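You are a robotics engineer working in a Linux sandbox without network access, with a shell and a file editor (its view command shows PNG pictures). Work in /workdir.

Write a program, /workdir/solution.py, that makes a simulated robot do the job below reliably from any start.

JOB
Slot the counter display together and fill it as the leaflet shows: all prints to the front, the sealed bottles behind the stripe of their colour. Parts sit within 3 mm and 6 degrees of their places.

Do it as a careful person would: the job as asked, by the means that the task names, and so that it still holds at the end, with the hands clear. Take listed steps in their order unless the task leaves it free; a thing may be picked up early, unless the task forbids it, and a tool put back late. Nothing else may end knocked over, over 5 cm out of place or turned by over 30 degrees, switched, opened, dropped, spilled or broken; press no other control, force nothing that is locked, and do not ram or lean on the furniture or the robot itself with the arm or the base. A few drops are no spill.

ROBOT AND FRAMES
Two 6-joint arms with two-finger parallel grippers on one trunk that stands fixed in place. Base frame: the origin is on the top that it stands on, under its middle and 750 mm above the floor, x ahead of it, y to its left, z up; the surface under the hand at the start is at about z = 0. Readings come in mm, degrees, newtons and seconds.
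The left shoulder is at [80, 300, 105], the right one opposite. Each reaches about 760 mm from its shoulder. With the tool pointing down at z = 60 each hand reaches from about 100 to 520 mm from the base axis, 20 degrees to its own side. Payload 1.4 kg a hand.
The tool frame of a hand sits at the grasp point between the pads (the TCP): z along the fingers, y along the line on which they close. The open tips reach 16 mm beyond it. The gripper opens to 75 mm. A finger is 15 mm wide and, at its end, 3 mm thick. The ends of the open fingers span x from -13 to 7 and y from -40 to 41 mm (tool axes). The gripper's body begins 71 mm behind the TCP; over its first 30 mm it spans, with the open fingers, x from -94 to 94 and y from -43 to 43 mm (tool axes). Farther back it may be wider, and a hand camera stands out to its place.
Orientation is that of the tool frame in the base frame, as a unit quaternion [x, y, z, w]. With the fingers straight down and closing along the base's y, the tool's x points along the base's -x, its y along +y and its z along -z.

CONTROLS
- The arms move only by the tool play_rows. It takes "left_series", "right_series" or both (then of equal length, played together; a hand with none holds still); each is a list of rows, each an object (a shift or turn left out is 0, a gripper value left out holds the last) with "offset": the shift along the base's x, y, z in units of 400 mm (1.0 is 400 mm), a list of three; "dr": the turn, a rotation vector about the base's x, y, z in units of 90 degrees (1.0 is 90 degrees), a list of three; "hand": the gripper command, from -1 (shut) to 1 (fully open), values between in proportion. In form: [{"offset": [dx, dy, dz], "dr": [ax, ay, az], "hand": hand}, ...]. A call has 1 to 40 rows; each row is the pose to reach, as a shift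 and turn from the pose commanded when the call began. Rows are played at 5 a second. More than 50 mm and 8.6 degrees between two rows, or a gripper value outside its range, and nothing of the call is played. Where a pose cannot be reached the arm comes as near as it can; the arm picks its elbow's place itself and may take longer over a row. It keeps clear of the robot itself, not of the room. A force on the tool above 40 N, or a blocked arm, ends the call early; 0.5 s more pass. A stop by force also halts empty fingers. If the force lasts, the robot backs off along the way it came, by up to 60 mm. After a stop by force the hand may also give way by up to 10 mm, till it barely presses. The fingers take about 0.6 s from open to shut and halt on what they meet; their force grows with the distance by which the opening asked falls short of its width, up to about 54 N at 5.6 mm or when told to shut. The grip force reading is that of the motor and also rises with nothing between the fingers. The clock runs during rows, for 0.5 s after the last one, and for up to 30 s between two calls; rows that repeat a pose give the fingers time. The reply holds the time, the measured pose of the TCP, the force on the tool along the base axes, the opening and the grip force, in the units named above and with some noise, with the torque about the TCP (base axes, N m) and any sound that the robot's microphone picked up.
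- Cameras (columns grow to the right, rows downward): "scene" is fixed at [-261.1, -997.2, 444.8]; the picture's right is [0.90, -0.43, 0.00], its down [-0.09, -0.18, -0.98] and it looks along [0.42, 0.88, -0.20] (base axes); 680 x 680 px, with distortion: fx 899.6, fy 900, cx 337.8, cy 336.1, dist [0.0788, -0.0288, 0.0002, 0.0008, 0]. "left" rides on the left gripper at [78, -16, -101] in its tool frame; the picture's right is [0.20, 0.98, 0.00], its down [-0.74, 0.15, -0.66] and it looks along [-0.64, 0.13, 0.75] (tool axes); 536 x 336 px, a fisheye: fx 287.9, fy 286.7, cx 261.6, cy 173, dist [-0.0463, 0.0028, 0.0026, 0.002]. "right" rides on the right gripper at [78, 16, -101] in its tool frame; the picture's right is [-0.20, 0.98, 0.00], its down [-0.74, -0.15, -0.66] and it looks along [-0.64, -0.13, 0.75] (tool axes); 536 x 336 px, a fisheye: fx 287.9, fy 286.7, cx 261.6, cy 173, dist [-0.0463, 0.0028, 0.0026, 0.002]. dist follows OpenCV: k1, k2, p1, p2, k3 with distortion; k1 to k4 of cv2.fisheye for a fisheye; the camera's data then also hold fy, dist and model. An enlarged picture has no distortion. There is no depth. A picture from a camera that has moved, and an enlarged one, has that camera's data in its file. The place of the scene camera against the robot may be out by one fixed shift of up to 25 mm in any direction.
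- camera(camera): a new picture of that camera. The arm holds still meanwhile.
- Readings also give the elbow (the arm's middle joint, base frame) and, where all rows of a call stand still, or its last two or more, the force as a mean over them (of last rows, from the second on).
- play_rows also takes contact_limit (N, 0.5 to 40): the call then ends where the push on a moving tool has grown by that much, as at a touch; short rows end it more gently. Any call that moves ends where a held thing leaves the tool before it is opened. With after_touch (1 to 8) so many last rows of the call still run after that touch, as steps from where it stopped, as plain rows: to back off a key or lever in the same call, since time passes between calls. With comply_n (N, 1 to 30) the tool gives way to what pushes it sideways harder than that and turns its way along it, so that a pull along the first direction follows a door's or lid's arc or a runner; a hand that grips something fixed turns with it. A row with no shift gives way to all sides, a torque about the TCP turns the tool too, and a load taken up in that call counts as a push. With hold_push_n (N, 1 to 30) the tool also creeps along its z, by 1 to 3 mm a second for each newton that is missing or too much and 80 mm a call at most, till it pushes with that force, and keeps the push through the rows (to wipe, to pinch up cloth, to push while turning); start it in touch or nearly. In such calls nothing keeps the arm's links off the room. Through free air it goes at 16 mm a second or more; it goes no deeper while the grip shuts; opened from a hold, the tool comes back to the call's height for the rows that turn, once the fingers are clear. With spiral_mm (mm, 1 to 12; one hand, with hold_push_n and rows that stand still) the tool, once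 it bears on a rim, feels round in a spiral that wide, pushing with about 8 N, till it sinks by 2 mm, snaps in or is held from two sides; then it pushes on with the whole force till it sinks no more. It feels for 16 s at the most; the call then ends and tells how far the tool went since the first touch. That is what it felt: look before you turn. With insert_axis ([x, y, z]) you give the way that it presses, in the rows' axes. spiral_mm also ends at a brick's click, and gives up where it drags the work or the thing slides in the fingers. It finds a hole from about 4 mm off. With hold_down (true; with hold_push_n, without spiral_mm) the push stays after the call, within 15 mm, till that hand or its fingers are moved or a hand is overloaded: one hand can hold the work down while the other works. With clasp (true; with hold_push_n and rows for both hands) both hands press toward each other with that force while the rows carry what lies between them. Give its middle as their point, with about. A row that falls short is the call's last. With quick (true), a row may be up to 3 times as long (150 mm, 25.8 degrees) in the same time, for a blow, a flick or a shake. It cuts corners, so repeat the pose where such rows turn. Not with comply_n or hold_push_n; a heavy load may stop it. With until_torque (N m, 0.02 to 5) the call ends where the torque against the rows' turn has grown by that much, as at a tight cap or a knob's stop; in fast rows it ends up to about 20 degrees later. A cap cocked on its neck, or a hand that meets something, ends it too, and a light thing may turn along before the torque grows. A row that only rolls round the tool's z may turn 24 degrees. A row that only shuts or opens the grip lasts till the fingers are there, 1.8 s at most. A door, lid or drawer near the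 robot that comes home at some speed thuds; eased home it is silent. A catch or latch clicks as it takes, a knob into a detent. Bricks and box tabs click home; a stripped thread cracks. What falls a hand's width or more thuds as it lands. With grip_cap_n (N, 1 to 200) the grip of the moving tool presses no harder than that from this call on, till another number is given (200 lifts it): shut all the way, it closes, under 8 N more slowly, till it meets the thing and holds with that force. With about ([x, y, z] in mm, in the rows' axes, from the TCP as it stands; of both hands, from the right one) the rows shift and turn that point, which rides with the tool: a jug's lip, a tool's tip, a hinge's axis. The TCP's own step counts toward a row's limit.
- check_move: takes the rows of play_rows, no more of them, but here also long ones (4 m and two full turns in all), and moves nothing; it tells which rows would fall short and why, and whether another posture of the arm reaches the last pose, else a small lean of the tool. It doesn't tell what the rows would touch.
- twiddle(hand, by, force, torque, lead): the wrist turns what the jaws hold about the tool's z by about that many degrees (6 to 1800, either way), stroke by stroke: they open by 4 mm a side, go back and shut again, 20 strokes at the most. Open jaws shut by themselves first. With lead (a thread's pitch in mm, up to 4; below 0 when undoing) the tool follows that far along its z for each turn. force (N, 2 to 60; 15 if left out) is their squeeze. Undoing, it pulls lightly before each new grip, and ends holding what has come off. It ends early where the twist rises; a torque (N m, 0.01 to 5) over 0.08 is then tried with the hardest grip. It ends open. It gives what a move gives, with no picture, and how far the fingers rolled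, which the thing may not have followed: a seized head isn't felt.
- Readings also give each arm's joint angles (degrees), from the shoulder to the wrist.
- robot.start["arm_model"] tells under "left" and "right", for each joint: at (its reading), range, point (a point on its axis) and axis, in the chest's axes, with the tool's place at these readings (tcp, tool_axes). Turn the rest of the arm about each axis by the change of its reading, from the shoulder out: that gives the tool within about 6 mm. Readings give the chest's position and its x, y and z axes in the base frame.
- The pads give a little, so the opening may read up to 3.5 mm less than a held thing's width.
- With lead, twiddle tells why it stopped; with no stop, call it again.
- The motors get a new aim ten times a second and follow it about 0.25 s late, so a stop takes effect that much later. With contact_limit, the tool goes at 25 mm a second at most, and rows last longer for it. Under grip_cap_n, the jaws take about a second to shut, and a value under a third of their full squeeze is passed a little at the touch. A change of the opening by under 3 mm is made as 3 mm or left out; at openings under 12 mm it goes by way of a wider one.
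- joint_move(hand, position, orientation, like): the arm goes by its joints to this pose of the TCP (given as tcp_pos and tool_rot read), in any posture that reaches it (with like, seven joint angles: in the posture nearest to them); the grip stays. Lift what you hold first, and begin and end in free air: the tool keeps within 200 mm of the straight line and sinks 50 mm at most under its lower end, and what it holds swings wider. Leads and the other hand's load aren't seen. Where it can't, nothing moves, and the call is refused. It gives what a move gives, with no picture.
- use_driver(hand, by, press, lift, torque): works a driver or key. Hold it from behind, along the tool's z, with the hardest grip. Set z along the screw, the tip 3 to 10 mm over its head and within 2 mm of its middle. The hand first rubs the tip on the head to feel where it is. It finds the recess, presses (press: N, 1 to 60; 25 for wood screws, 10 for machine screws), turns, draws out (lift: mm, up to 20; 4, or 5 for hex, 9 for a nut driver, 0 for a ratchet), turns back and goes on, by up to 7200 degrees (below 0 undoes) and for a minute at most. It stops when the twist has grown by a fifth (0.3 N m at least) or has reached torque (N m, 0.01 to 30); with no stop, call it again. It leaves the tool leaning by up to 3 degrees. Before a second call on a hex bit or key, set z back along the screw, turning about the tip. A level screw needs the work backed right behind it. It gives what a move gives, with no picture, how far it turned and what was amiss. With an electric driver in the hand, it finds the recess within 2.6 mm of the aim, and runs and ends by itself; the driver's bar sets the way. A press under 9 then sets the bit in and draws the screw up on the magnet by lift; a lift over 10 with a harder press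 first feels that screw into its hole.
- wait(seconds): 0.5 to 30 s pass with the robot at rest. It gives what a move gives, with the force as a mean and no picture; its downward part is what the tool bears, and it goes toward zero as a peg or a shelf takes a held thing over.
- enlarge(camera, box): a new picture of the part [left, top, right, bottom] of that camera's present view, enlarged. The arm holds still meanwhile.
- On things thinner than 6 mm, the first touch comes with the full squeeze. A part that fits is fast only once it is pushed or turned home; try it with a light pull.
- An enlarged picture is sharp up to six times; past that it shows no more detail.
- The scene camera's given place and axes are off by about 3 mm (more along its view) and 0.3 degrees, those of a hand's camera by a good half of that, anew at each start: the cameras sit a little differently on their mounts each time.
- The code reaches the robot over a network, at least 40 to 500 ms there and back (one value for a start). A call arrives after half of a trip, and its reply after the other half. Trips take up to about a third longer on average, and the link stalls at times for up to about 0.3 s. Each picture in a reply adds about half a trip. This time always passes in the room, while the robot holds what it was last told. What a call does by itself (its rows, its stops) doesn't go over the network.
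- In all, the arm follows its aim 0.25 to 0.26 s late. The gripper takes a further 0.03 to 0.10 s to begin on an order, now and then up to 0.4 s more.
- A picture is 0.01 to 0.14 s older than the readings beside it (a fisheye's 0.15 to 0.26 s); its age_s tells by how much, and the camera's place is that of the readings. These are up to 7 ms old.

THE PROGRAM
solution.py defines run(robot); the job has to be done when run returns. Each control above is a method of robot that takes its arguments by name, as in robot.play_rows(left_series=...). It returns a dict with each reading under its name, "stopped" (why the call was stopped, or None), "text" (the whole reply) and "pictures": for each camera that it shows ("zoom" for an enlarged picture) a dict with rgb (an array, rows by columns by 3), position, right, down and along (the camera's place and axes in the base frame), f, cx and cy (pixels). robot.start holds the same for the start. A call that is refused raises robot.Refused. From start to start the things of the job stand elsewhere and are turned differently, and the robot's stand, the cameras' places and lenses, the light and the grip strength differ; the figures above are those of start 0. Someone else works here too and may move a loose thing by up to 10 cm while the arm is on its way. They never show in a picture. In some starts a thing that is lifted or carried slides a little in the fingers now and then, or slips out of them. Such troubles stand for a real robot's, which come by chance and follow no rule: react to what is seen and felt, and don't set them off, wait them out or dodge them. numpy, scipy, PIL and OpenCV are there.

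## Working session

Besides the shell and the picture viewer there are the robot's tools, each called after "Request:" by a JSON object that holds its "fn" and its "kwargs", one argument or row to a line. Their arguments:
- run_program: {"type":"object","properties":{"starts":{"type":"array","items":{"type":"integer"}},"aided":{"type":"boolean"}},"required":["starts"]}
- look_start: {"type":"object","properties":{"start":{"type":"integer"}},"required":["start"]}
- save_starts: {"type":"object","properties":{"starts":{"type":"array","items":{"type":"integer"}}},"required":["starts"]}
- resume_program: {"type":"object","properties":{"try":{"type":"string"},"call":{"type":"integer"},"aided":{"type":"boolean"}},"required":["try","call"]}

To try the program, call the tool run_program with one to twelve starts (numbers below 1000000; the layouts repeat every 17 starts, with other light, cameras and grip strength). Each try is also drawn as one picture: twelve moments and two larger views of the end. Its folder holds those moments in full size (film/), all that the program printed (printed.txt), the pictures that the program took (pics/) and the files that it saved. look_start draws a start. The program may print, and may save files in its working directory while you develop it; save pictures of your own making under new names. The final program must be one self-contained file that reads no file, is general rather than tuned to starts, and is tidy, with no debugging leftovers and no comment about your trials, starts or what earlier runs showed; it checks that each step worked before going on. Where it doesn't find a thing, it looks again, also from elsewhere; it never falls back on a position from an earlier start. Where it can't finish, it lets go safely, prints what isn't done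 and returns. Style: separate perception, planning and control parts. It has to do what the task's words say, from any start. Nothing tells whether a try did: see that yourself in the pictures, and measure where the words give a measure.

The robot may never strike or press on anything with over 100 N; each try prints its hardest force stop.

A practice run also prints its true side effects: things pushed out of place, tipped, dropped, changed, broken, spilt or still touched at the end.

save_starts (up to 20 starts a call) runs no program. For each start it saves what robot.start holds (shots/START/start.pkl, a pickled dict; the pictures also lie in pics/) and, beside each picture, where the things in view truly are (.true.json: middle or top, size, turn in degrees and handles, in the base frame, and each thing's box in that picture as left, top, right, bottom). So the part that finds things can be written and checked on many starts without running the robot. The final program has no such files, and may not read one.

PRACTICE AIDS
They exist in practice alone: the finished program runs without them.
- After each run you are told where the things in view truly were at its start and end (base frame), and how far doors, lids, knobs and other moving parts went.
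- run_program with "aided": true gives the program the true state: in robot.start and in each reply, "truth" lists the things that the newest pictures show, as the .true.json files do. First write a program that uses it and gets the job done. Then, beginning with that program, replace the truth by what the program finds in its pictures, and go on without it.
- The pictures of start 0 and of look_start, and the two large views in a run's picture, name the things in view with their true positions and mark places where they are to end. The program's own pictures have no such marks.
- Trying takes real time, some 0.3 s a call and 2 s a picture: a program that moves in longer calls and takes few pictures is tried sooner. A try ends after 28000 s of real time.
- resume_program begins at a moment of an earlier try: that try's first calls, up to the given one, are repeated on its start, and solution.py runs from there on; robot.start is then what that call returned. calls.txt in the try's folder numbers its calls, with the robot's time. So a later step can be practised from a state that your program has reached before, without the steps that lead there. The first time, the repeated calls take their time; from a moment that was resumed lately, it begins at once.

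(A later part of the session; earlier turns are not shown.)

```bash
cd /workdir && cat src/8_job.py
```

```text
class Job:
    """The leaflet's steps."""

    def __init__(self, robot):
        self.left, self.right = Arm(robot, "left"), Arm(robot, "right")
        self.scene = Scene([self.left.hand, self.right.hand])
        self.base, self.rack, self.boards = self.scene.base, self.scene.rack, self.scene.boards
        self.free_places = []      # where bottles have been taken from

    def steps(self):
        """The sign is taken up first because it stands in the way of the boards beside it."""
        steps = [("find the base and the rack", self.survey), ("take up the sign", self.take_sign)]
        steps += [("fit the " + name, partial(self.fit_board, self.boards[name])) for name in FRAME]
        steps += [(f"put in bottle {count + 1} of {CELLS}", self.fit_bottle) for count in range(CELLS)]
        return steps + [("fit the sign", self.fit_sign),
                        ("fit the price ticket", partial(self.fit_board, self.boards["price ticket"])),
                        ("stand the price ticket upright", self.right_ticket)]

    # ---- finding the base and the rack

    def survey(self):
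        arm = self.left
        for each in (self.left, self.right):
            each.move(raised(each.tool))
        view = self.find([self.base, self.rack])
        self.calibrate(arm, [on_table(self.base) @ station for station in LEFT_STATIONS], view)
        view = arm.look()
        self.scene.update(view, [self.base])
        self.scene.note_white(view)

    def find(self, missing):
        """Searches from one station after another till the things are found. Returns the last picture."""
        arm = self.left
        for station in HIGH_SEARCH_STATIONS if self.scene.bottles else SEARCH_STATIONS:
            arm.move(raised(arm.tool, station[2, 3]), station, opening=None if arm.load else 75)
            view = arm.look()
            missing = [root for root in missing if not self.scene.find(view, root)]
            if not missing:
                return view
        raise Trouble(f"the {missing[0].name} is not found")

    def calibrate(self, arm, stations, view=None, known=()):
        """Looks at the base and the rack from several stations, and learns the arm's errors from that."""
        sightings, misses = [], []
        for station in [None] * (view is not None) + stations:
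            if station is not None:
                arm.move(station, opening=10)
                arm.learn()
                view = arm.look()
            for root in (self.rack, self.base) if known else (self.base, self.rack):
                seen = self.scene.sight(view, root, roughly=len(sightings) < 4)
                if seen is not None:
                    sightings.append(Sighting(arm.angles, arm.read_camera, root, seen))
                    misses = calibrate(arm.kinematics, sightings, known)
                    arm.locate(view.read_pose)
                    view.pose = arm.camera
        agreeing = [sighting.thing for sighting, miss in zip(sightings, misses) if miss < 8]
        if len(agreeing) < 4 or agreeing.count(self.rack) < 2:
            arm.kinematics.set_errors(0 * arm.kinematics.errors)
            arm.locate(view.read_pose)
            raise Moved(self.rack)

    # ---- bringing a held part into its seat

    def tool_for(self, arm, part, place):
        """The tool's pose that brings a held part to a place given from its seat."""
        return self.base.pose @ part.seat @ place @ inverse(part.pose) @ arm.tool

    def place_of(self, part):
        return inverse(self.base.pose @ part.seat) @ part.pose

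    def watch(self, arm, part, close=True):
        """Looks at a held part and the display, with the left hand's camera. Returns how well the display agrees."""
        around = np.vstack([apply(part.pose, part.foot * 1.2), apply(self.base.pose @ part.seat, part.foot * 1.2)])
        around = np.vstack([around + 25 * axis for axis in (X, -X, Y, -Y)])
        if isinstance(part, Bottle):
            around = np.vstack([around, apply(part.pose, part.shape.corners)])
        agreement = self.scene.note_held(self.left.look(around if close else None), part, close)
        if isinstance(part, Bottle) or arm is self.right:
            arm.lead_with(part)
        return agreement

    def hover(self, arm, part, place, within):
        """Brings a held part to a place by sight."""
        for _ in range(5):
            goal = self.tool_for(arm, part, place)
            arm.move(goal, step=12)
            arm.correct(goal, within, 2)
            self.watch(arm, part)
            miss = np.abs(apply(self.place_of(part), part.foot) - apply(place, part.foot)).max(axis=0)
            if np.all(miss < (1.3 * within, within, 5)):
                return

    def pass_gate(self, arm, part, over, inside, within):
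        """Lowers a held part into a slot. Where it lands on the rim, it starts again from against its slide."""
        bias = np.eye(4)
        for _ in range(6):
            self.hover(arm, part, bias @ over, within)
            before = self.place_of(part)[:3, 3]
            arm.move(self.tool_for(arm, part, bias @ inside), step=2.5)
            self.watch(arm, part)
            if np.max((apply(self.place_of(part), part.foot) - apply(inside, part.foot))[:, 2]) < 7:
                return
            bias = shift(*np.clip(0.3 * (before - self.place_of(part)[:3, 3]), -1.2, 1.2)[:2])
        arm.move(shift(z=15) @ arm.tool, step=8)
        raise Trouble("it does not enter its slot")

    def lower(self, arm, part, plan):
        """Brings a held part down into its seat. Returns its place there, also where it drops the last of the way."""
        if self.watch(arm, part, close=False) < 0.2 and self.watch(arm, part, close=False) < 0.2:
            raise Moved(self.base)
        for place in plan.way:
            self.hover(arm, part, place, 2.0)
        self.pass_gate(arm, part, *plan.gates[0], plan.within)
        try:
            for over, inside in plan.gates[1:]:
                self.pass_gate(arm, part, over, inside, plan.within)
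            for press in (5, 8, 11):
                arm.move(self.tool_for(arm, part, shift(z=-press) @ plan.home), step=5)
                self.watch(arm, part)
                if apply(self.place_of(part), part.foot)[:, 2].max() < 2:
                    break
            arm.move(self.tool_for(arm, part, shift(z=-1) @ plan.home))
        except Slipped:
            return shift(z=4)
        return self.place_of(part)

    def sits(self, part, plan):
        """Looks whether a part that was let go sits in its place."""
        for points in (None, apply(part.pose, 1.2 * part.shape.corners)):
            view = self.left.look(points)
            self.scene.refit(view, self.scene.frame(but=part))
            self.scene.best_of(view, [part], [part.seat @ plan.home, part.offset], LET_GO)
            if np.abs(apply(self.place_of(part), part.foot) - part.foot).max() < 3.5:
                part.home, part.play = part.seat, np.array(plan.play, float)
                return True
        return False

    def put_in(self, arm, part, plan):
        """Puts a held part into its seat. Where it is then seen not to sit, it is taken again."""
        grasp = inverse(part.offset)
        for tries_left in (2, 1, 0):
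            place = self.lower(arm, part, plan)
            arm.release()
            part.put(self.base, part.seat @ place, LET_GO)
            arm.move(plan.away @ arm.tool, step=12)
            if self.sits(part, plan):
                return
            if not tries_left or not self.grasp(arm, part, part.pose @ grasp):
                raise Stuck("it does not sit in its place")
            arm.move(shift(z=plan.gates[0][0][2, 3] - self.place_of(part)[2, 3]) @ arm.tool, step=7)

    def grasp(self, arm, part, goal):
        """Goes the last of the way to a part and grips it. Returns whether it is held; if not, the hand goes back."""
        before = arm.tool
        arm.move(goal, step=8)
        arm.correct(goal, 1.2, 2)
        if not arm.grip(part):
            arm.move(before, step=12)
        return arm.load is part

    # ---- boards

    def pick(self, arm, board, approach):
        """Takes a board by its faces and draws it up out of the rack."""
        def goal():
            return on_table(board, board.pose[2, 3]) @ PLANS[board.name].grasp

        arm.move(approach @ goal(), opening=24)
        if self.scene.refit(arm.look(), self.scene.on(self.rack), COARSE) < 0.3:
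            raise Moved(self.rack)
        near = moved(goal(), 0.2 * six_of(approach))
        arm.move(near, step=20)
        arm.correct(near, 1.5)
        self.scene.refit(arm.look(), self.scene.on(self.rack))
        held = goal()
        if not self.grasp(arm, board, held):
            arm.move(approach @ held, step=12)
            raise Trouble("the fingers missed it")
        arm.move(shift(z=28) @ held, step=7)

    def fit_board(self, board):
        arm, plan = self.left, PLANS[board.name]
        if arm.load is None:
            arm.move(raised(arm.tool), raised(on_table(board) @ plan.grasp), opening=24)
            self.pick(arm, board, shift(z=55))
            arm.move(shift(0, 30, 70) @ arm.tool)
        start = self.tool_for(arm, board, plan.way[0])
        lift = shift(z=max(100 - self.place_of(board)[2, 3], 0))
        arm.move(lift @ arm.tool, shift(z=100 - plan.way[0][2, 3]) @ start, shift(z=6) @ start)
        self.put_in(arm, board, plan)

    def take_sign(self):
        arm = self.right
        self.left.move(raised(self.left.tool), on_table(self.base) @ LEFT_STATIONS[-1])
        self.calibrate(arm, [on_table(self.rack) @ station for station in RIGHT_STATIONS], known=(self.base, self.rack))
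        self.pick(arm, self.boards["sign"], shift(y=-60))
        arm.move(shift(0, -150, 5) @ arm.tool, step=20)

    def fit_sign(self):
        """The right hand brings the sign, and the left one watches: first from afar, then from behind the display."""
        arm, sign, plan = self.right, self.boards["sign"], PLANS["sign"]
        if arm.load is None:
            raise Stuck("it is no longer in the hand")
        afar, *way_round = (on_table(self.base) @ station for station in SIGN_STATIONS)
        self.left.move(raised(self.left.tool), afar, opening=2)
        if self.scene.refit(self.left.look(), self.scene.frame(), COARSE) < 0.2:
            raise Moved(self.base)
        waiting, start = arm.tool, shift(10, 0, 12) @ self.tool_for(arm, sign, plan.way[0])
        arm.move(shift(0, -200, 5) @ start, start, step=25)
        arm.correct(start, 2, 2)
        try:
            self.scene.find_sign(self.left.look())
            self.left.move(*way_round)
            self.put_in(arm, sign, plan)
        except Trouble:
            arm.move(shift(z=start[2, 3] - arm.tool[2, 3]) @ arm.tool, start, shift(0, -200, 5) @ start, waiting, step=15)
            raise
        arm.move(shift(30, -330, 30) @ arm.tool, step=25)
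        self.left.move(*(on_table(self.base) @ station for station in WAY_TO_FRONT))

    def right_ticket(self):
        """The ticket has play enough to lean. Where it does, the fingers close loosely about its top to stand it up."""
        arm, ticket, bias = self.left, self.boards["price ticket"], 0.0
        for tried in range(7):
            seat = self.base.pose @ ticket.seat
            arm.move(shift(z=10) @ arm.tool, seat @ shift(0, -28, 25) @ astride_ticket(0), step=10, opening=20)
            view = arm.look(apply(seat, ticket.shape.corners * (2.5, 40, 1)))
            self.scene.refit(view, self.scene.frame(but=ticket))
            lean = self.scene.note_lean(view, ticket)
            if -6 <= lean <= 3:
                arm.move(shift(-20, 0, 100) @ arm.tool)
                return
            bias += 0.7 * np.sign(lean) * (tried > 0)
            goal = self.base.pose @ ticket.seat @ astride_ticket(0.9 * np.sign(lean) + bias) @ inverse(arm.hand.pads)
            arm.move(shift(z=14) @ goal, goal, step=5)
            arm.correct(goal, 0.7, 2)
            for opening in (4.2, 20):
                arm.set_fingers(opening)
        raise Trouble("it leans")

    # ---- bottles

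    def read_stripes(self):
        arm = self.left
        for lift in (0, 25):
            arm.move(raised(arm.tool), on_table(self.base, lift) @ STRIPE_STATION, opening=75)
            view = arm.look()
            self.scene.refit(view, self.scene.frame(), COARSE)
            if self.scene.note_stripes(view):
                return
        self.scene.stripes = {}
        raise Trouble("the stripes cannot be read")

    def find_bottles(self, stations):
        arm, views = self.left, []
        for station in stations:
            arm.move(raised(arm.tool), on_table(self.base) @ station, opening=75)
            views.append(arm.look())
        self.scene.note_bottles(views)

    def look_at(self, bottle):
        return self.left.look(apply(bottle.pose, bottle.shape.corners * (1.8, 1.8, 1)))

    def set_down(self, bottle, place):
        """Stands the held bottle at a place outside the display, and lets go of it."""
        arm = self.left
        arm.move(shift(z=-3) @ place @ inverse(bottle.offset), step=4)
        arm.release()
        bottle.put(None, place, STANDING)
        arm.move(arm.tool @ shift(z=-45), step=12, opening=42)

    def stand_up(self, bottle):
        """Takes a fallen bottle by its cover and stands it on a free place. Returns whether that worked."""
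        arm, kinematics = self.left, self.left.kinematics
        arm.move(raised(arm.tool), overhead(kinematics, bottle.waist, 70, SAFE_HEIGHT), opening=75)
        if self.scene.sight_bottle(self.look_at(bottle), bottle) < 0.35:
            return False
        others = [other for other in self.scene.loose_bottles() if other is not bottle]
        plan = self.free_places and righting(kinematics, bottle, self.base.pose, others, self.free_places)
        if not plan:
            return False
        grasp, stand = plan
        arm.move(raised(facing(bottle, grasp)), facing(bottle, grasp), opening=55)
        if self.scene.sight_bottle(self.look_at(bottle), bottle) < 0.25:
            return False
        arm.move(bottle.pose @ grasp @ shift(z=-35), step=20, opening=40)
        arm.learn()
        if not self.grasp(arm, bottle, bottle.pose @ grasp):
            return False
        over = shift(z=15) @ stand @ grasp
        arm.move(shift(z=60) @ arm.tool, overhead(kinematics, arm.tool[:3, 3]), overhead(kinematics, stand[:3, 3]),
                 raised(over, 190), over, step=20)
        arm.correct(over, 1.5, 2)
        self.set_down(bottle, stand)
        arm.move(raised(arm.tool, 190), overhead(kinematics, bottle.waist, 40))
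        return True

    def take_bottle(self, bottle):
        """Takes a standing bottle by its cover from above. Returns whether that worked."""
        arm, scene = self.left, self.scene
        arm.move(raised(arm.tool), overhead(arm.kinematics, bottle.waist, 40, 165) @ pose(turn(Y * -10)), opening=50)
        arm.learn()
        view = self.look_at(bottle)
        if scene.sight_bottle(view, bottle) < 0.4 or not scene.note_print(view, bottle):
            return False
        grasp, flip = bottle_grasp(arm.kinematics, bottle, self.base.pose @ bottle.seat)
        bottle.offset = bottle.offset @ flat_pose(0, 0, flip)
        for height in (38, 14):
            goal = shift(z=height) @ on_table(bottle, bottle.pose[2, 3]) @ grasp
            arm.move(goal, step=15 if height < 20 else 35, opening=42)
            arm.correct(goal, 2)
            view = self.look_at(bottle)
            if scene.sight_bottle(view, bottle) < 0.25:
                return False
            scene.note_print(view, bottle)
        place = on_table(bottle, bottle.pose[2, 3])
        if not self.grasp(arm, bottle, place @ grasp):
            return False
        self.free_places.append(place[:3, 3])
        arm.lead_with(bottle)
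        arm.move(shift(z=25) @ arm.tool, step=10)
        if scene.follow_bottle(self.look_at(bottle), bottle, COARSE) > 10:
            self.set_down(bottle, place)
            raise Trouble("it slides in the fingers")
        return True

    def fetch_bottle(self):
        for stations in (None, BOTTLE_STATIONS, BOTTLE_STATIONS, MORE_BOTTLE_STATIONS, MORE_BOTTLE_STATIONS):
            if stations:
                self.find_bottles(stations)
            for bottle in self.scene.loose_bottles():
                if (not bottle.lies or self.stand_up(bottle)) and self.take_bottle(bottle):
                    return
        raise Trouble("no bottle is found that can be taken")

    def fit_bottle(self):
        arm = self.left
        if not self.scene.stripes:
            self.read_stripes()
        if arm.load is None:
            self.fetch_bottle()
        bottle = arm.load
        above = [self.tool_for(arm, bottle, shift(z=z)) for z in (CARRY_HEIGHT - TILE_TOP, 112)]
        arm.move(shift(z=CARRY_HEIGHT - bottle.pose[2, 3]) @ arm.tool, *above, step=25)
        self.put_in(arm, bottle, BOTTLE_PLAN)

    # ---- when things go wrong

    def attempt(self, step):
        """Does a step, and starts it again where it fails."""
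        for tries_left in (2, 1, 0):
            try:
                return step()
            except Moved as moved_thing:
                if not tries_left:
                    raise
                self.find([moved_thing.thing])
            except Stuck:
                raise
            except Trouble:
                if not tries_left:
                    raise

    def put_back(self, arm):
        """Sets what a hand holds back where it was taken, feeling for its slot."""
        over = shift(z=25) @ arm.taken_at
        height = max(arm.tool[2, 3] + 20, over[2, 3] + (125 if arm is self.left else 5))
        arm.move(*(shift(z=height - tool[2, 3]) @ tool for tool in (arm.tool, over)), step=20)
        for aside in (0, 1.5, -1.5, 3, -3):
            arm.move(over @ shift(y=aside), step=20)
            arm.correct(over @ shift(y=aside), 0.8, 3)
            arm.move(arm.taken_at @ shift(y=aside), step=4)
            if arm.tool[2, 3] < arm.taken_at[2, 3] + 9:
                break
        arm.release()
        arm.move((shift(z=60) if arm is self.left else shift(0, -150, 20)) @ arm.tool, step=15)

    def stand_down(self):
        """Empties the hands and lifts them clear."""
        for arm in (self.left, self.right):
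            try:
                if arm.load is not None:
                    self.put_back(arm)
                arm.move(raised(arm.tool))
            except Trouble as trouble:
                print(f"Could not empty the {arm.side} hand: {trouble}.")


def run(robot):
    job = Job(robot)
    steps = job.steps()
    for done, (name, step) in enumerate(steps):
        try:
            job.attempt(step)
        except (Trouble, robot.Refused) as trouble:
            print(f"Could not {name}: {trouble}.")
            job.stand_down()
            print("Not done:", "; ".join(name for name, _ in steps[done:]))
            return
    print("The display is put together and filled.")
```

```bash
cd /workdir && cp -r src bak/src_027b && cat src/1_geom.py src/2_things.py src/3_view.py
```

```text
"""Slots the counter display together and fills it, following its leaflet.

The file has four parts: geometry and the shapes of the things, perception, planning, and control.
Lengths are in mm and angles in degrees. A pose is a 4 x 4 matrix.
"""
from collections import namedtuple
from copy import copy
from functools import partial

import cv2
import numpy as np
from scipy.optimize import least_squares
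from scipy.spatial import ConvexHull
from scipy.spatial.transform import Rotation

# ======================================================================================
# Geometry
# ======================================================================================

X, Y, Z = np.eye(3)


def pose(rotation=None, position=(0, 0, 0)):
    matrix = np.eye(4)
    if rotation is not None:
        matrix[:3, :3] = rotation
    matrix[:3, 3] = position
    return matrix


def shift(x=0.0, y=0.0, z=0.0):
    return pose(None, (x, y, z))


def turn(vector):
    """Rotation matrix of a rotation vector in degrees."""
    return cv2.Rodrigues(np.radians(np.asarray(vector, float)))[0]


def turn_vector(rotation):
    return np.degrees(Rotation.from_matrix(rotation).as_rotvec())


def flat_pose(x, y, yaw, z=0.0):
    return pose(turn(Z * yaw), (x, y, z))


def yaw_of(matrix):
    return np.degrees(np.arctan2(matrix[1, 0], matrix[0, 0]))


def inverse(matrix):
    return pose(matrix[:3, :3].T, -matrix[:3, :3].T @ matrix[:3, 3])


def apply(matrix, points):
    return np.asarray(points, float) @ matrix[:3, :3].T + matrix[:3, 3]


def small_pose(six):
    return pose(turn(six[3:]), six[:3])


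def six_of(matrix):
    return np.r_[matrix[:3, 3], turn_vector(matrix[:3, :3])]


def difference(goal, now):
    """Shift and turn, along the outer frame's axes, that lead from one pose to another."""
    return np.r_[goal[:3, 3] - now[:3, 3], turn_vector(goal[:3, :3] @ now[:3, :3].T)]


def moved(matrix, six):
    return pose(turn(six[3:]) @ matrix[:3, :3], matrix[:3, 3] + six[:3])


def carried_motion(offset):
    """The matrix that turns a small move of a carrier into that of a thing at this offset on it."""
    back = offset[:3, :3].T
    matrix = np.zeros((6, 6))
    matrix[:3, :3] = matrix[3:, 3:] = back
    matrix[:3, 3:] = back @ np.radians(np.cross(np.eye(3), offset[:3, 3])).T
    return matrix


def unit(vectors):
    vectors = np.asarray(vectors, float)
    return vectors / np.maximum(np.linalg.norm(vectors, axis=-1, keepdims=True), 1e-9)


def wrap(angle, period=360.0):
    return (angle + period / 2) % period - period / 2


def tool_pose(position, yaw=0.0, lean=0.0):
    """Fingers down, then leaned so that they point toward the heading yaw."""
    return pose(turn(Z * yaw) @ turn(-Y * lean) @ np.diag([-1.0, 1.0, -1.0]), position)


class Solid:
    """A convex solid with rounded edges: its face planes, and its edges with the faces that meet there."""

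    def __init__(self, corners, colour, radius=0.0):
        self.corners = np.asarray(corners, float)
        self.colour, self.radius = colour, radius
        planes = ConvexHull(self.corners).equations
        self.planes = planes[np.sort(np.unique(planes.round(4) + 0.0, axis=0, return_index=True)[1])]
        on_plane = np.abs(self.corners @ self.planes[:, :3].T + self.planes[:, 3]) < 1e-4
        self.edges = []
        for i in range(len(self.planes)):
            for j in range(i):
                ends = self.corners[on_plane[:, i] & on_plane[:, j]]
                if len(ends) == 2:
                    self.edges.append((ends[0], ends[1], self.planes[i, :3], self.planes[j, :3]))


def box(xs, ys, zs, colour, radius=0.0):
    return Solid([(x, y, z) for x in xs for y in ys for z in zs], colour, radius)


class Shape:
    """A rigid group of solids, with points spread along their edges."""

    by_tint = False      # whether its outline is told by colour alone, whatever the brightness behind it

    def __init__(self, solids, spacing=3.0, least=2):
        self.solids = solids
        faces = max(len(solid.planes) for solid in solids)
        self.planes = np.array([np.resize(solid.planes, (faces, 4)) for solid in solids], np.float32)
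        self.colours = np.array([solid.colour for solid in solids], float)
        self.corners = np.vstack([solid.corners for solid in solids])
        self.middle = (self.corners.min(axis=0) + self.corners.max(axis=0)) / 2
        self.extent = np.linalg.norm(self.corners - self.middle, axis=1).max()
        rows = []
        for index, solid in enumerate(solids):
            for start, end, normal_a, normal_b in solid.edges:
                length = np.linalg.norm(end - start)
                margin = min(solid.radius + 0.7, 0.4 * length)
                count = max(least, round((length - 2 * margin) / spacing)) if length > 0.3 else 0
                for along in np.linspace(margin, length - margin, count):
                    tangent = (end - start) / length
                    point, beside = start + along * tangent, 0.02 * (normal_a - normal_b)
                    if solid.radius or not any(self.holds(point + side, solid.colour) for side in (beside, -beside)):
                        rows.append(np.r_[point, tangent, normal_a, normal_b, solid.radius, index])
        rows = np.array(rows)
        self.points, self.tangents = rows[:, 0:3], rows[:, 3:6]
        self.normals_a, self.normals_b = rows[:, 6:9], rows[:, 9:12]
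        self.radii, self.owners = rows[:, 12], rows[:, 13].astype(int)

    def holds(self, point, colour):
        """Whether a point lies inside a solid of that colour: an edge beside such a point is a seam that does not show."""
        return np.any(np.all(self.planes @ np.r_[point, 1] < 0, axis=1) & np.all(self.colours == colour, axis=1))

    def cast(self, origin, directions):
        """For each ray: the distance to the first solid met (inf if none), that solid, and the face's normal."""
        normals = self.planes[..., :3]
        height = normals @ origin.astype(np.float32) + self.planes[..., 3]
        slope = (directions.astype(np.float32) @ normals.reshape(-1, 3).T).reshape(-1, *height.shape)
        slope[np.abs(slope) < 1e-7] = 1e-7
        reach = -height / slope
        entries = np.where(slope < 0, reach, -np.inf)
        entry, leave = entries.max(axis=2), np.where(slope > 0, reach, np.inf).min(axis=2)
        entry = np.where((entry < leave) & (entry > 0), entry, np.inf)
        solid = entry.argmin(axis=1)
        rays = np.arange(len(directions))
        return entry[rays, solid], solid, normals[solid, entries[rays, solid].argmax(axis=1)]

    def outline(self, eye):
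        """The edge points that face the eye, moved onto the rounding; with the side on which each looks outward."""
        sight = unit(eye - self.points)
        facing_a, facing_b = np.sum(sight * self.normals_a, 1), np.sum(sight * self.normals_b, 1)
        middle = self.normals_a + self.normals_b
        axis = self.points - middle * (self.radii / (1 + np.sum(self.normals_a * self.normals_b, 1)))[:, None]
        across = unit(np.cross(self.tangents, sight))
        across *= np.where(np.sum(across * middle, 1) < 0, -1, 1)[:, None]
        crease = np.minimum(facing_a, facing_b) > 0.03
        points = axis + self.radii[:, None] * np.where(crease[:, None], unit(middle), across)
        return points, across, crease, np.maximum(facing_a, facing_b) > 0.03



# ======================================================================================
# The things of the job
# ======================================================================================

TABLE, WALL, GRIPPER = (60, 38, 20), (150, 155, 160), (35, 35, 38)
WHITE, PLATE = (190, 195, 190), (40, 45, 52)
KRAFT, TEAL, RACK, RAIL = (135, 110, 75), (20, 85, 90), (115, 85, 62), (75, 55, 38)
YELLOW, GREEN, PINK, PAPER = (170, 145, 20), (35, 115, 70), (140, 70, 115), (170, 172, 175)
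LIQUID = (123, 113, 65)
BOTTLE_COLOURS = {"lemon": ((145, 121, 35), (116, 106, 77)),      # the label's bands, and the sprayer
                  "mint": ((66, 138, 95), (81, 115, 104)),
                  "rose": ((128, 72, 100), (112, 84, 104))}
PRINTS = {"lemon": "06711110864443056433457036322363085333840",    # the word's ink, 0 to 9, every 3 degrees round the label
          "mint": "00000039443445802830853335701149211000000",
          "rose": "00001852247304632236402643453067333310000"}

FLOOR, TILE_TOP, POST_TOP = 12.0, 20.0, 52.0     # heights on the display's base
PITCH = 45.0                                     # from one bottle's cell to the next
ROWS, CELLS = (22.1, -22.5), 6                   # where the back and the front row stand, and how many bottles in all
RACK_FLOOR = 8.0
ON_TABLE = (4, 4, 4, 1, 1, 1)
BOTTLE_HEIGHT, WAIST, LABEL_RADIUS = 120.5, 70.0, 19.35


class Thing:
    """A rigid thing that is carried by another, by a hand, or (carrier None) by the room.

    home is where it is expected on its carrier, play how far it may be from there (three shifts and three
    turns along its own axes), offset where it was last seen, and taken where it lay in the hand at the grip.
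    """

    def __init__(self, name, shape):
        self.name, self.shape, self.taken = name, shape, None
        self.put(None, np.eye(4), ON_TABLE)

    def put(self, carrier, home, play):
        self.carrier, self.home, self.offset, self.play = carrier, home, home, np.array(play, float)

    @property
    def pose(self):
        return self.offset if self.carrier is None else self.carrier.pose @ self.offset

    def stiffness(self):
        """The matrix that turns a small move of the thing into shares of its play. A held thing turns about the grip."""
        pivot = inverse(self.home)[:3, 3] * isinstance(self.carrier, Gripper)
        return carried_motion(shift(*pivot)) / self.play[:, None]


class Gripper(Thing):
    """A hand, in the tool's frame. The boards that are seen in it show where the plane between its pads truly lies."""

    def __init__(self):
        super().__init__("gripper", None)
        self.planes = []

    @property
    def pads(self):
        """The pose of that plane in the tool's frame."""
        return small_pose(np.median(self.planes, axis=0)) if self.planes else np.eye(4)

    def note_plane(self, held):
        normal = held[:3, 1]
        self.planes.append((0, held[:3, 3] @ normal, 0, np.degrees(normal[2]), 0, -np.degrees(normal[0])))

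    def flatten(self, held):
        """The nearest pose, in the tool's frame, at which a board lies flat between the pads."""
        held = inverse(self.pads) @ held
        squared = turn(np.degrees(np.cross(held[:3, 1], Y * np.sign(held[1, 1])))) @ held[:3, :3]
        return self.pads @ pose(squared, held[:3, 3] * (1, 0, 1))


class Board(Thing):
    """A board of the kit. Its x runs along it, its y through it and its z up from the middle of its foot."""

    squeeze = 200

    def __init__(self, name, solids, slot, seat, sag=0.0):
        super().__init__(name, Shape(solids, 2.0, 6))
        self.shape.by_tint = name != "sign"
        self.length, self.thickness, self.height = np.ptp(self.shape.corners, axis=0)
        self.foot = np.array([-X, X]) * self.length / 2
        self.in_rack = pose(turn(Y * sag) @ turn(Z * -90), (slot_x(slot), 0, RACK_FLOOR))
        self.seat = flat_pose(*seat, FLOOR)


class Round(Shape):
    """A bottle's shape about its z, with the rings and flanks at which its colour changes."""

    def __init__(self, band, cap):
        def drum(profile, colour):
            angles = np.radians(np.arange(0, 360, 36))
            return Solid([(r * np.cos(a), r * np.sin(a), z) for r, z in profile for a in angles], colour)

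        def tint(colour):
            return np.subtract(colour, np.mean(colour))

        super().__init__([drum(((21, 0), (21, 62)), LIQUID), drum(((21, 62), (12, 74)), LIQUID),
                          drum(((12.5, 74), (11, BOTTLE_HEIGHT)), cap)], 50.0)
        to_liquid = tint(LIQUID) - tint(band)
        self.rings = [(LABEL_RADIUS, 21.9, (3, 65), -to_liquid, 0.4), (LABEL_RADIUS, 25.05, (3, 65), -tint(band), 1),
                      (LABEL_RADIUS, 43.9, (3, 65), tint(band), 1), (LABEL_RADIUS, 53.3, (3, 65), to_liquid, 0.6),
                      (9.2, 75.7, (5, 65), tint(cap) - tint(LIQUID), 0.4), (6.55, 115.9, (95, 175), -tint(cap), 1)]
        self.flanks = [(LABEL_RADIUS, (45, 53), -tint(band), 0.6), (LABEL_RADIUS, (26, 43), -np.array(PAPER), 0.4),
                       (10.7, (80, 92), -tint(cap), 0.5), (6.9, (102, 115), -tint(cap), 0.8)]


class Bottle(Thing):
    """A sealed bottle. Its z runs up from the middle of its foot, and its prints face along its x, both ways."""

    squeeze, thickness = 35, 19.5      # it is held by its clear cover

    def __init__(self, kind):
        super().__init__(kind + " bottle", Round(*BOTTLE_COLOURS[kind]))
        self.kind, self.seat = kind, None
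        self.foot = np.array([-X, X]) * LABEL_RADIUS

    @property
    def lies(self):
        return self.pose[2, 2] < 0.7

    @property
    def waist(self):
        return apply(self.pose, WAIST * Z)


def slot_x(slot):
    return -119.0 + 34.0 * slot


def base_shape():
    solids = [box((-82, 62), (-85, 85), (0, FLOOR), PLATE, 2.0)]
    for x in (-PITCH / 2, PITCH / 2):
        for y in (-PITCH, 0, PITCH):
            solids.append(box((x - 20.55, x + 20.55), (y - 20.55, y + 20.55), (FLOOR, TILE_TOP), WHITE, 1.1))
    pillars = (((37.45, 43.1), (60, 65.6)), ((42.4, 53.5), (64.85, 76.05)),
               ((37.45, 42.4), (70.45, 76.05)), ((47.95, 53.5), (60, 64.85)))
    for a in (-1, 1):
        for b in (-1, 1):
            solids += [box(a * np.array(xs), b * np.array(ys), (FLOOR, POST_TOP), WHITE, 1.0) for xs, ys in pillars]
        solids.append(box((-71 + 1.4 * a, -71 + 7.6 * a), (-31, 31), (FLOOR, TILE_TOP), WHITE, 1.0))
        solids.append(box((-74, -68), (26 * a, 32 * a), (FLOOR, TILE_TOP), WHITE, 1.0))
    return Shape(solids, 2.5)


def rack_shape():
    solids = [box((-135.3, 135.3), (-72.1, 72.1), (0, RACK_FLOOR), RACK, 1.3)]
    for slot, thickness in enumerate((2, 3, 3, 3, 4, 4, 4, 4)):
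        for a in (-1, 1):
            xs = slot_x(slot) + a * (thickness / 2 + np.array([0.3, 6.6]))
            solids.append(box(xs, (-34.8, 34.8), (RACK_FLOOR, 19.5 if slot < 4 else 26), RAIL, 1.3))
    return Shape(solids, 4.0)


def kit():
    """The boards by their names, each with its slot in the rack and its seat (x, y, yaw) on the base."""
    def sheet(outline, thickness, colour):
        return Solid([(x, y, z) for x, z in outline for y in (-thickness / 2, thickness / 2)], colour)

    def plain(xs, zs, thickness, colour):
        return sheet([(x, z) for x in xs for z in zs], thickness, colour)

    def label(xs, zs, colour):
        return box(xs, (-2.05, -1.9), zs, colour)

    side = [sheet([(-42, 0), (42, 0), (42, 85), (-42, 52.3)], 4, TEAL)]
    short = [plain((-43, 43), (25, 50), 3, KRAFT)] + [plain((1.9 * a, 43 * a), (0, 25), 3, KRAFT) for a in (-1, 1)]
    long = [plain((-65.5, 65.5), (0, 25), 3, KRAFT),
            sheet([(a * x, z) for a in (-1, 1) for x, z in ((20.6, 25), (20.6, 47.6), (18.2, 50))], 3, KRAFT)]
    for a in (-1, 1):
        wing = ((24.4, 25), (24.4, 47.6), (26.8, 50), (65.5, 50), (65.5, 25))
        long.append(sheet([(a * x, z) for x, z in wing], 3, KRAFT))
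    front = [plain((-64.5, 64.5), (0, 52), 4, TEAL)]
    front += [label((x, x + 39.4), (8.6, 48.7), colour) for x, colour in ((-59.1, YELLOW), (-19.7, GREEN), (19.7, PINK))]
    sign = [plain((-64.5, 64.5), (0, 185), 4, TEAL),
            label((-58.7, 58.7), (141.3, 182.3), PAPER), label((-58.7, 58.7), (132, 141.3), YELLOW)]
    boards = [Board("left side board", side, 5, (0, 68, 0)),
              Board("right side board", side, 6, (0, -68, 0)),
              Board("long divider", long, 3, (0, 0, -90)),
              Board("left short divider", short, 2, (0, PITCH / 2, 0), -3),
              Board("right short divider", short, 1, (0, -PITCH / 2, 0), -3),
              Board("front board", front, 4, (-45.5, 0, -90)),
              Board("sign", sign, 7, (45.5, 0, -90), 2),
              Board("price ticket", [plain((-25, 25), (0, 32), 2, YELLOW)], 0, (-71, 0, -90), 2)]
    return {board.name: board for board in boards}


def gripper_shape(opening, margin=2.5):
    """Fingers and body in the tool's frame, a little larger than they are."""
    solids = [box((-94, 32), (-45, 45), (-101, -66), GRIPPER)]
    for a in (-1, 1):
        inner = max(opening / 2 - margin, 0)
        tip = [(x, a * y, 16 + margin) for x in (-8 - margin, 7.5 + margin) for y in (inner, opening / 2 + 3 + margin)]
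        root = [(x, a * y, -68) for x in (-90, 14 + margin) for y in (inner, opening / 2 + 25 + margin)]
        solids.append(Solid(tip + root, GRIPPER))
    return Shape(solids, 8.0)

# ======================================================================================
# Perception
# ======================================================================================

class View:
    """One picture with its lens. Points are given in the camera's frame: right, down, along."""

    def __init__(self, picture):
        self.rgb = np.asarray(picture["rgb"], np.float32)
        self.height, self.width = self.rgb.shape[:2]
        self.focal = np.array([picture["f"], picture.get("fy", picture["f"])], float)
        self.centre = np.array([picture["cx"], picture["cy"]], float)
        self.model = picture.get("model") if "dist" in picture else None
        self.dist = np.asarray(picture.get("dist", ()), float)
        axes = np.column_stack([picture["right"], picture["down"], picture["along"]])
        self.read_pose = pose(Rotation.from_matrix(axes).as_matrix(), picture["position"])
        self.pose = self.read_pose
        self.smooth = cv2.GaussianBlur(self.rgb, (0, 0), 0.7)

    def project(self, points):
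        x, y, z = np.moveaxis(np.asarray(points, float), -1, 0)
        if self.model == "fisheye":
            radius = np.maximum(np.hypot(x, y), 1e-9)
            angle = np.arctan2(radius, z)
            bent = np.minimum(angle, 1.3) ** 2
            scale = angle * (1 + bent * np.polyval(self.dist[::-1], bent)) / radius
            x, y = x * scale, y * scale
        else:
            z = np.maximum(z, 1e-3)
            x, y = x / z, y / z
            if self.model is not None:
                k1, k2, p1, p2, k3 = self.dist
                r2 = np.minimum(x * x + y * y, 2.0)
                scale = 1 + r2 * (k1 + r2 * (k2 + r2 * k3))
                x, y = (x * scale + 2 * p1 * x * y + p2 * (r2 + 2 * x * x),
                        y * scale + p1 * (r2 + 2 * y * y) + 2 * p2 * x * y)
        return np.stack([x, y], -1) * self.focal + self.centre

    def shows(self, points):
        pixels = self.project(points)
        return (points[..., 2] > 20) & np.all((pixels >= 3) & (pixels <= (self.width - 4, self.height - 4)), axis=-1)

    def over_table(self, points):
        """Which points are seen too flatly to have the table behind them."""
        return unit(points) @ self.pose[2, :3] > -self.pose[2, 3] / 800

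    def sample(self, pixels, image=None):
        """Colours at an array (rows, columns, 2) of pixel places."""
        pixels = np.clip(pixels, -10, 5000).astype(np.float32)
        return cv2.remap(self.smooth if image is None else image, pixels[..., 0], pixels[..., 1],
                         cv2.INTER_LINEAR, borderMode=cv2.BORDER_REPLICATE)

    def find_steps(self, pixels, normals, colours, either_way, reach):
        """Along each normal: where, near the pixel, the picture gains most of the colour; and how much."""
        if len(pixels) == 0:
            return np.zeros(0), np.zeros(0)
        offsets = np.arange(-np.ceil(reach) - 1, np.ceil(reach) + 1.1, 0.5)
        line = pixels[:, None] + offsets[None, :, None] * normals[:, None]
        along = (normals[:, ::-1] * (-1, 1))[:, None]
        profile = sum(self.sample(line + k * along) for k in (-1.2, 0.0, 1.2)) / 3
        rise = np.einsum("nsc,nc->ns", profile[:, 2:] - profile[:, :-2], colours)
        rise = np.where(either_way[:, None], np.abs(rise), rise)
        before, top, after, offsets = rise[:, :-2], rise[:, 1:-1], rise[:, 2:], offsets[2:-2]
        peaks = np.where((top >= before) & (top > after), top, 0)
        best = np.arange(len(pixels)), np.argmax(peaks * np.exp(-0.7 * (offsets / reach) ** 2), axis=1)
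        bend = np.maximum(2 * top[best] - before[best] - after[best], 1e-6)
        return offsets[best[1]] + np.clip(0.25 * (after[best] - before[best]) / bend, -0.25, 0.25), peaks[best]
```

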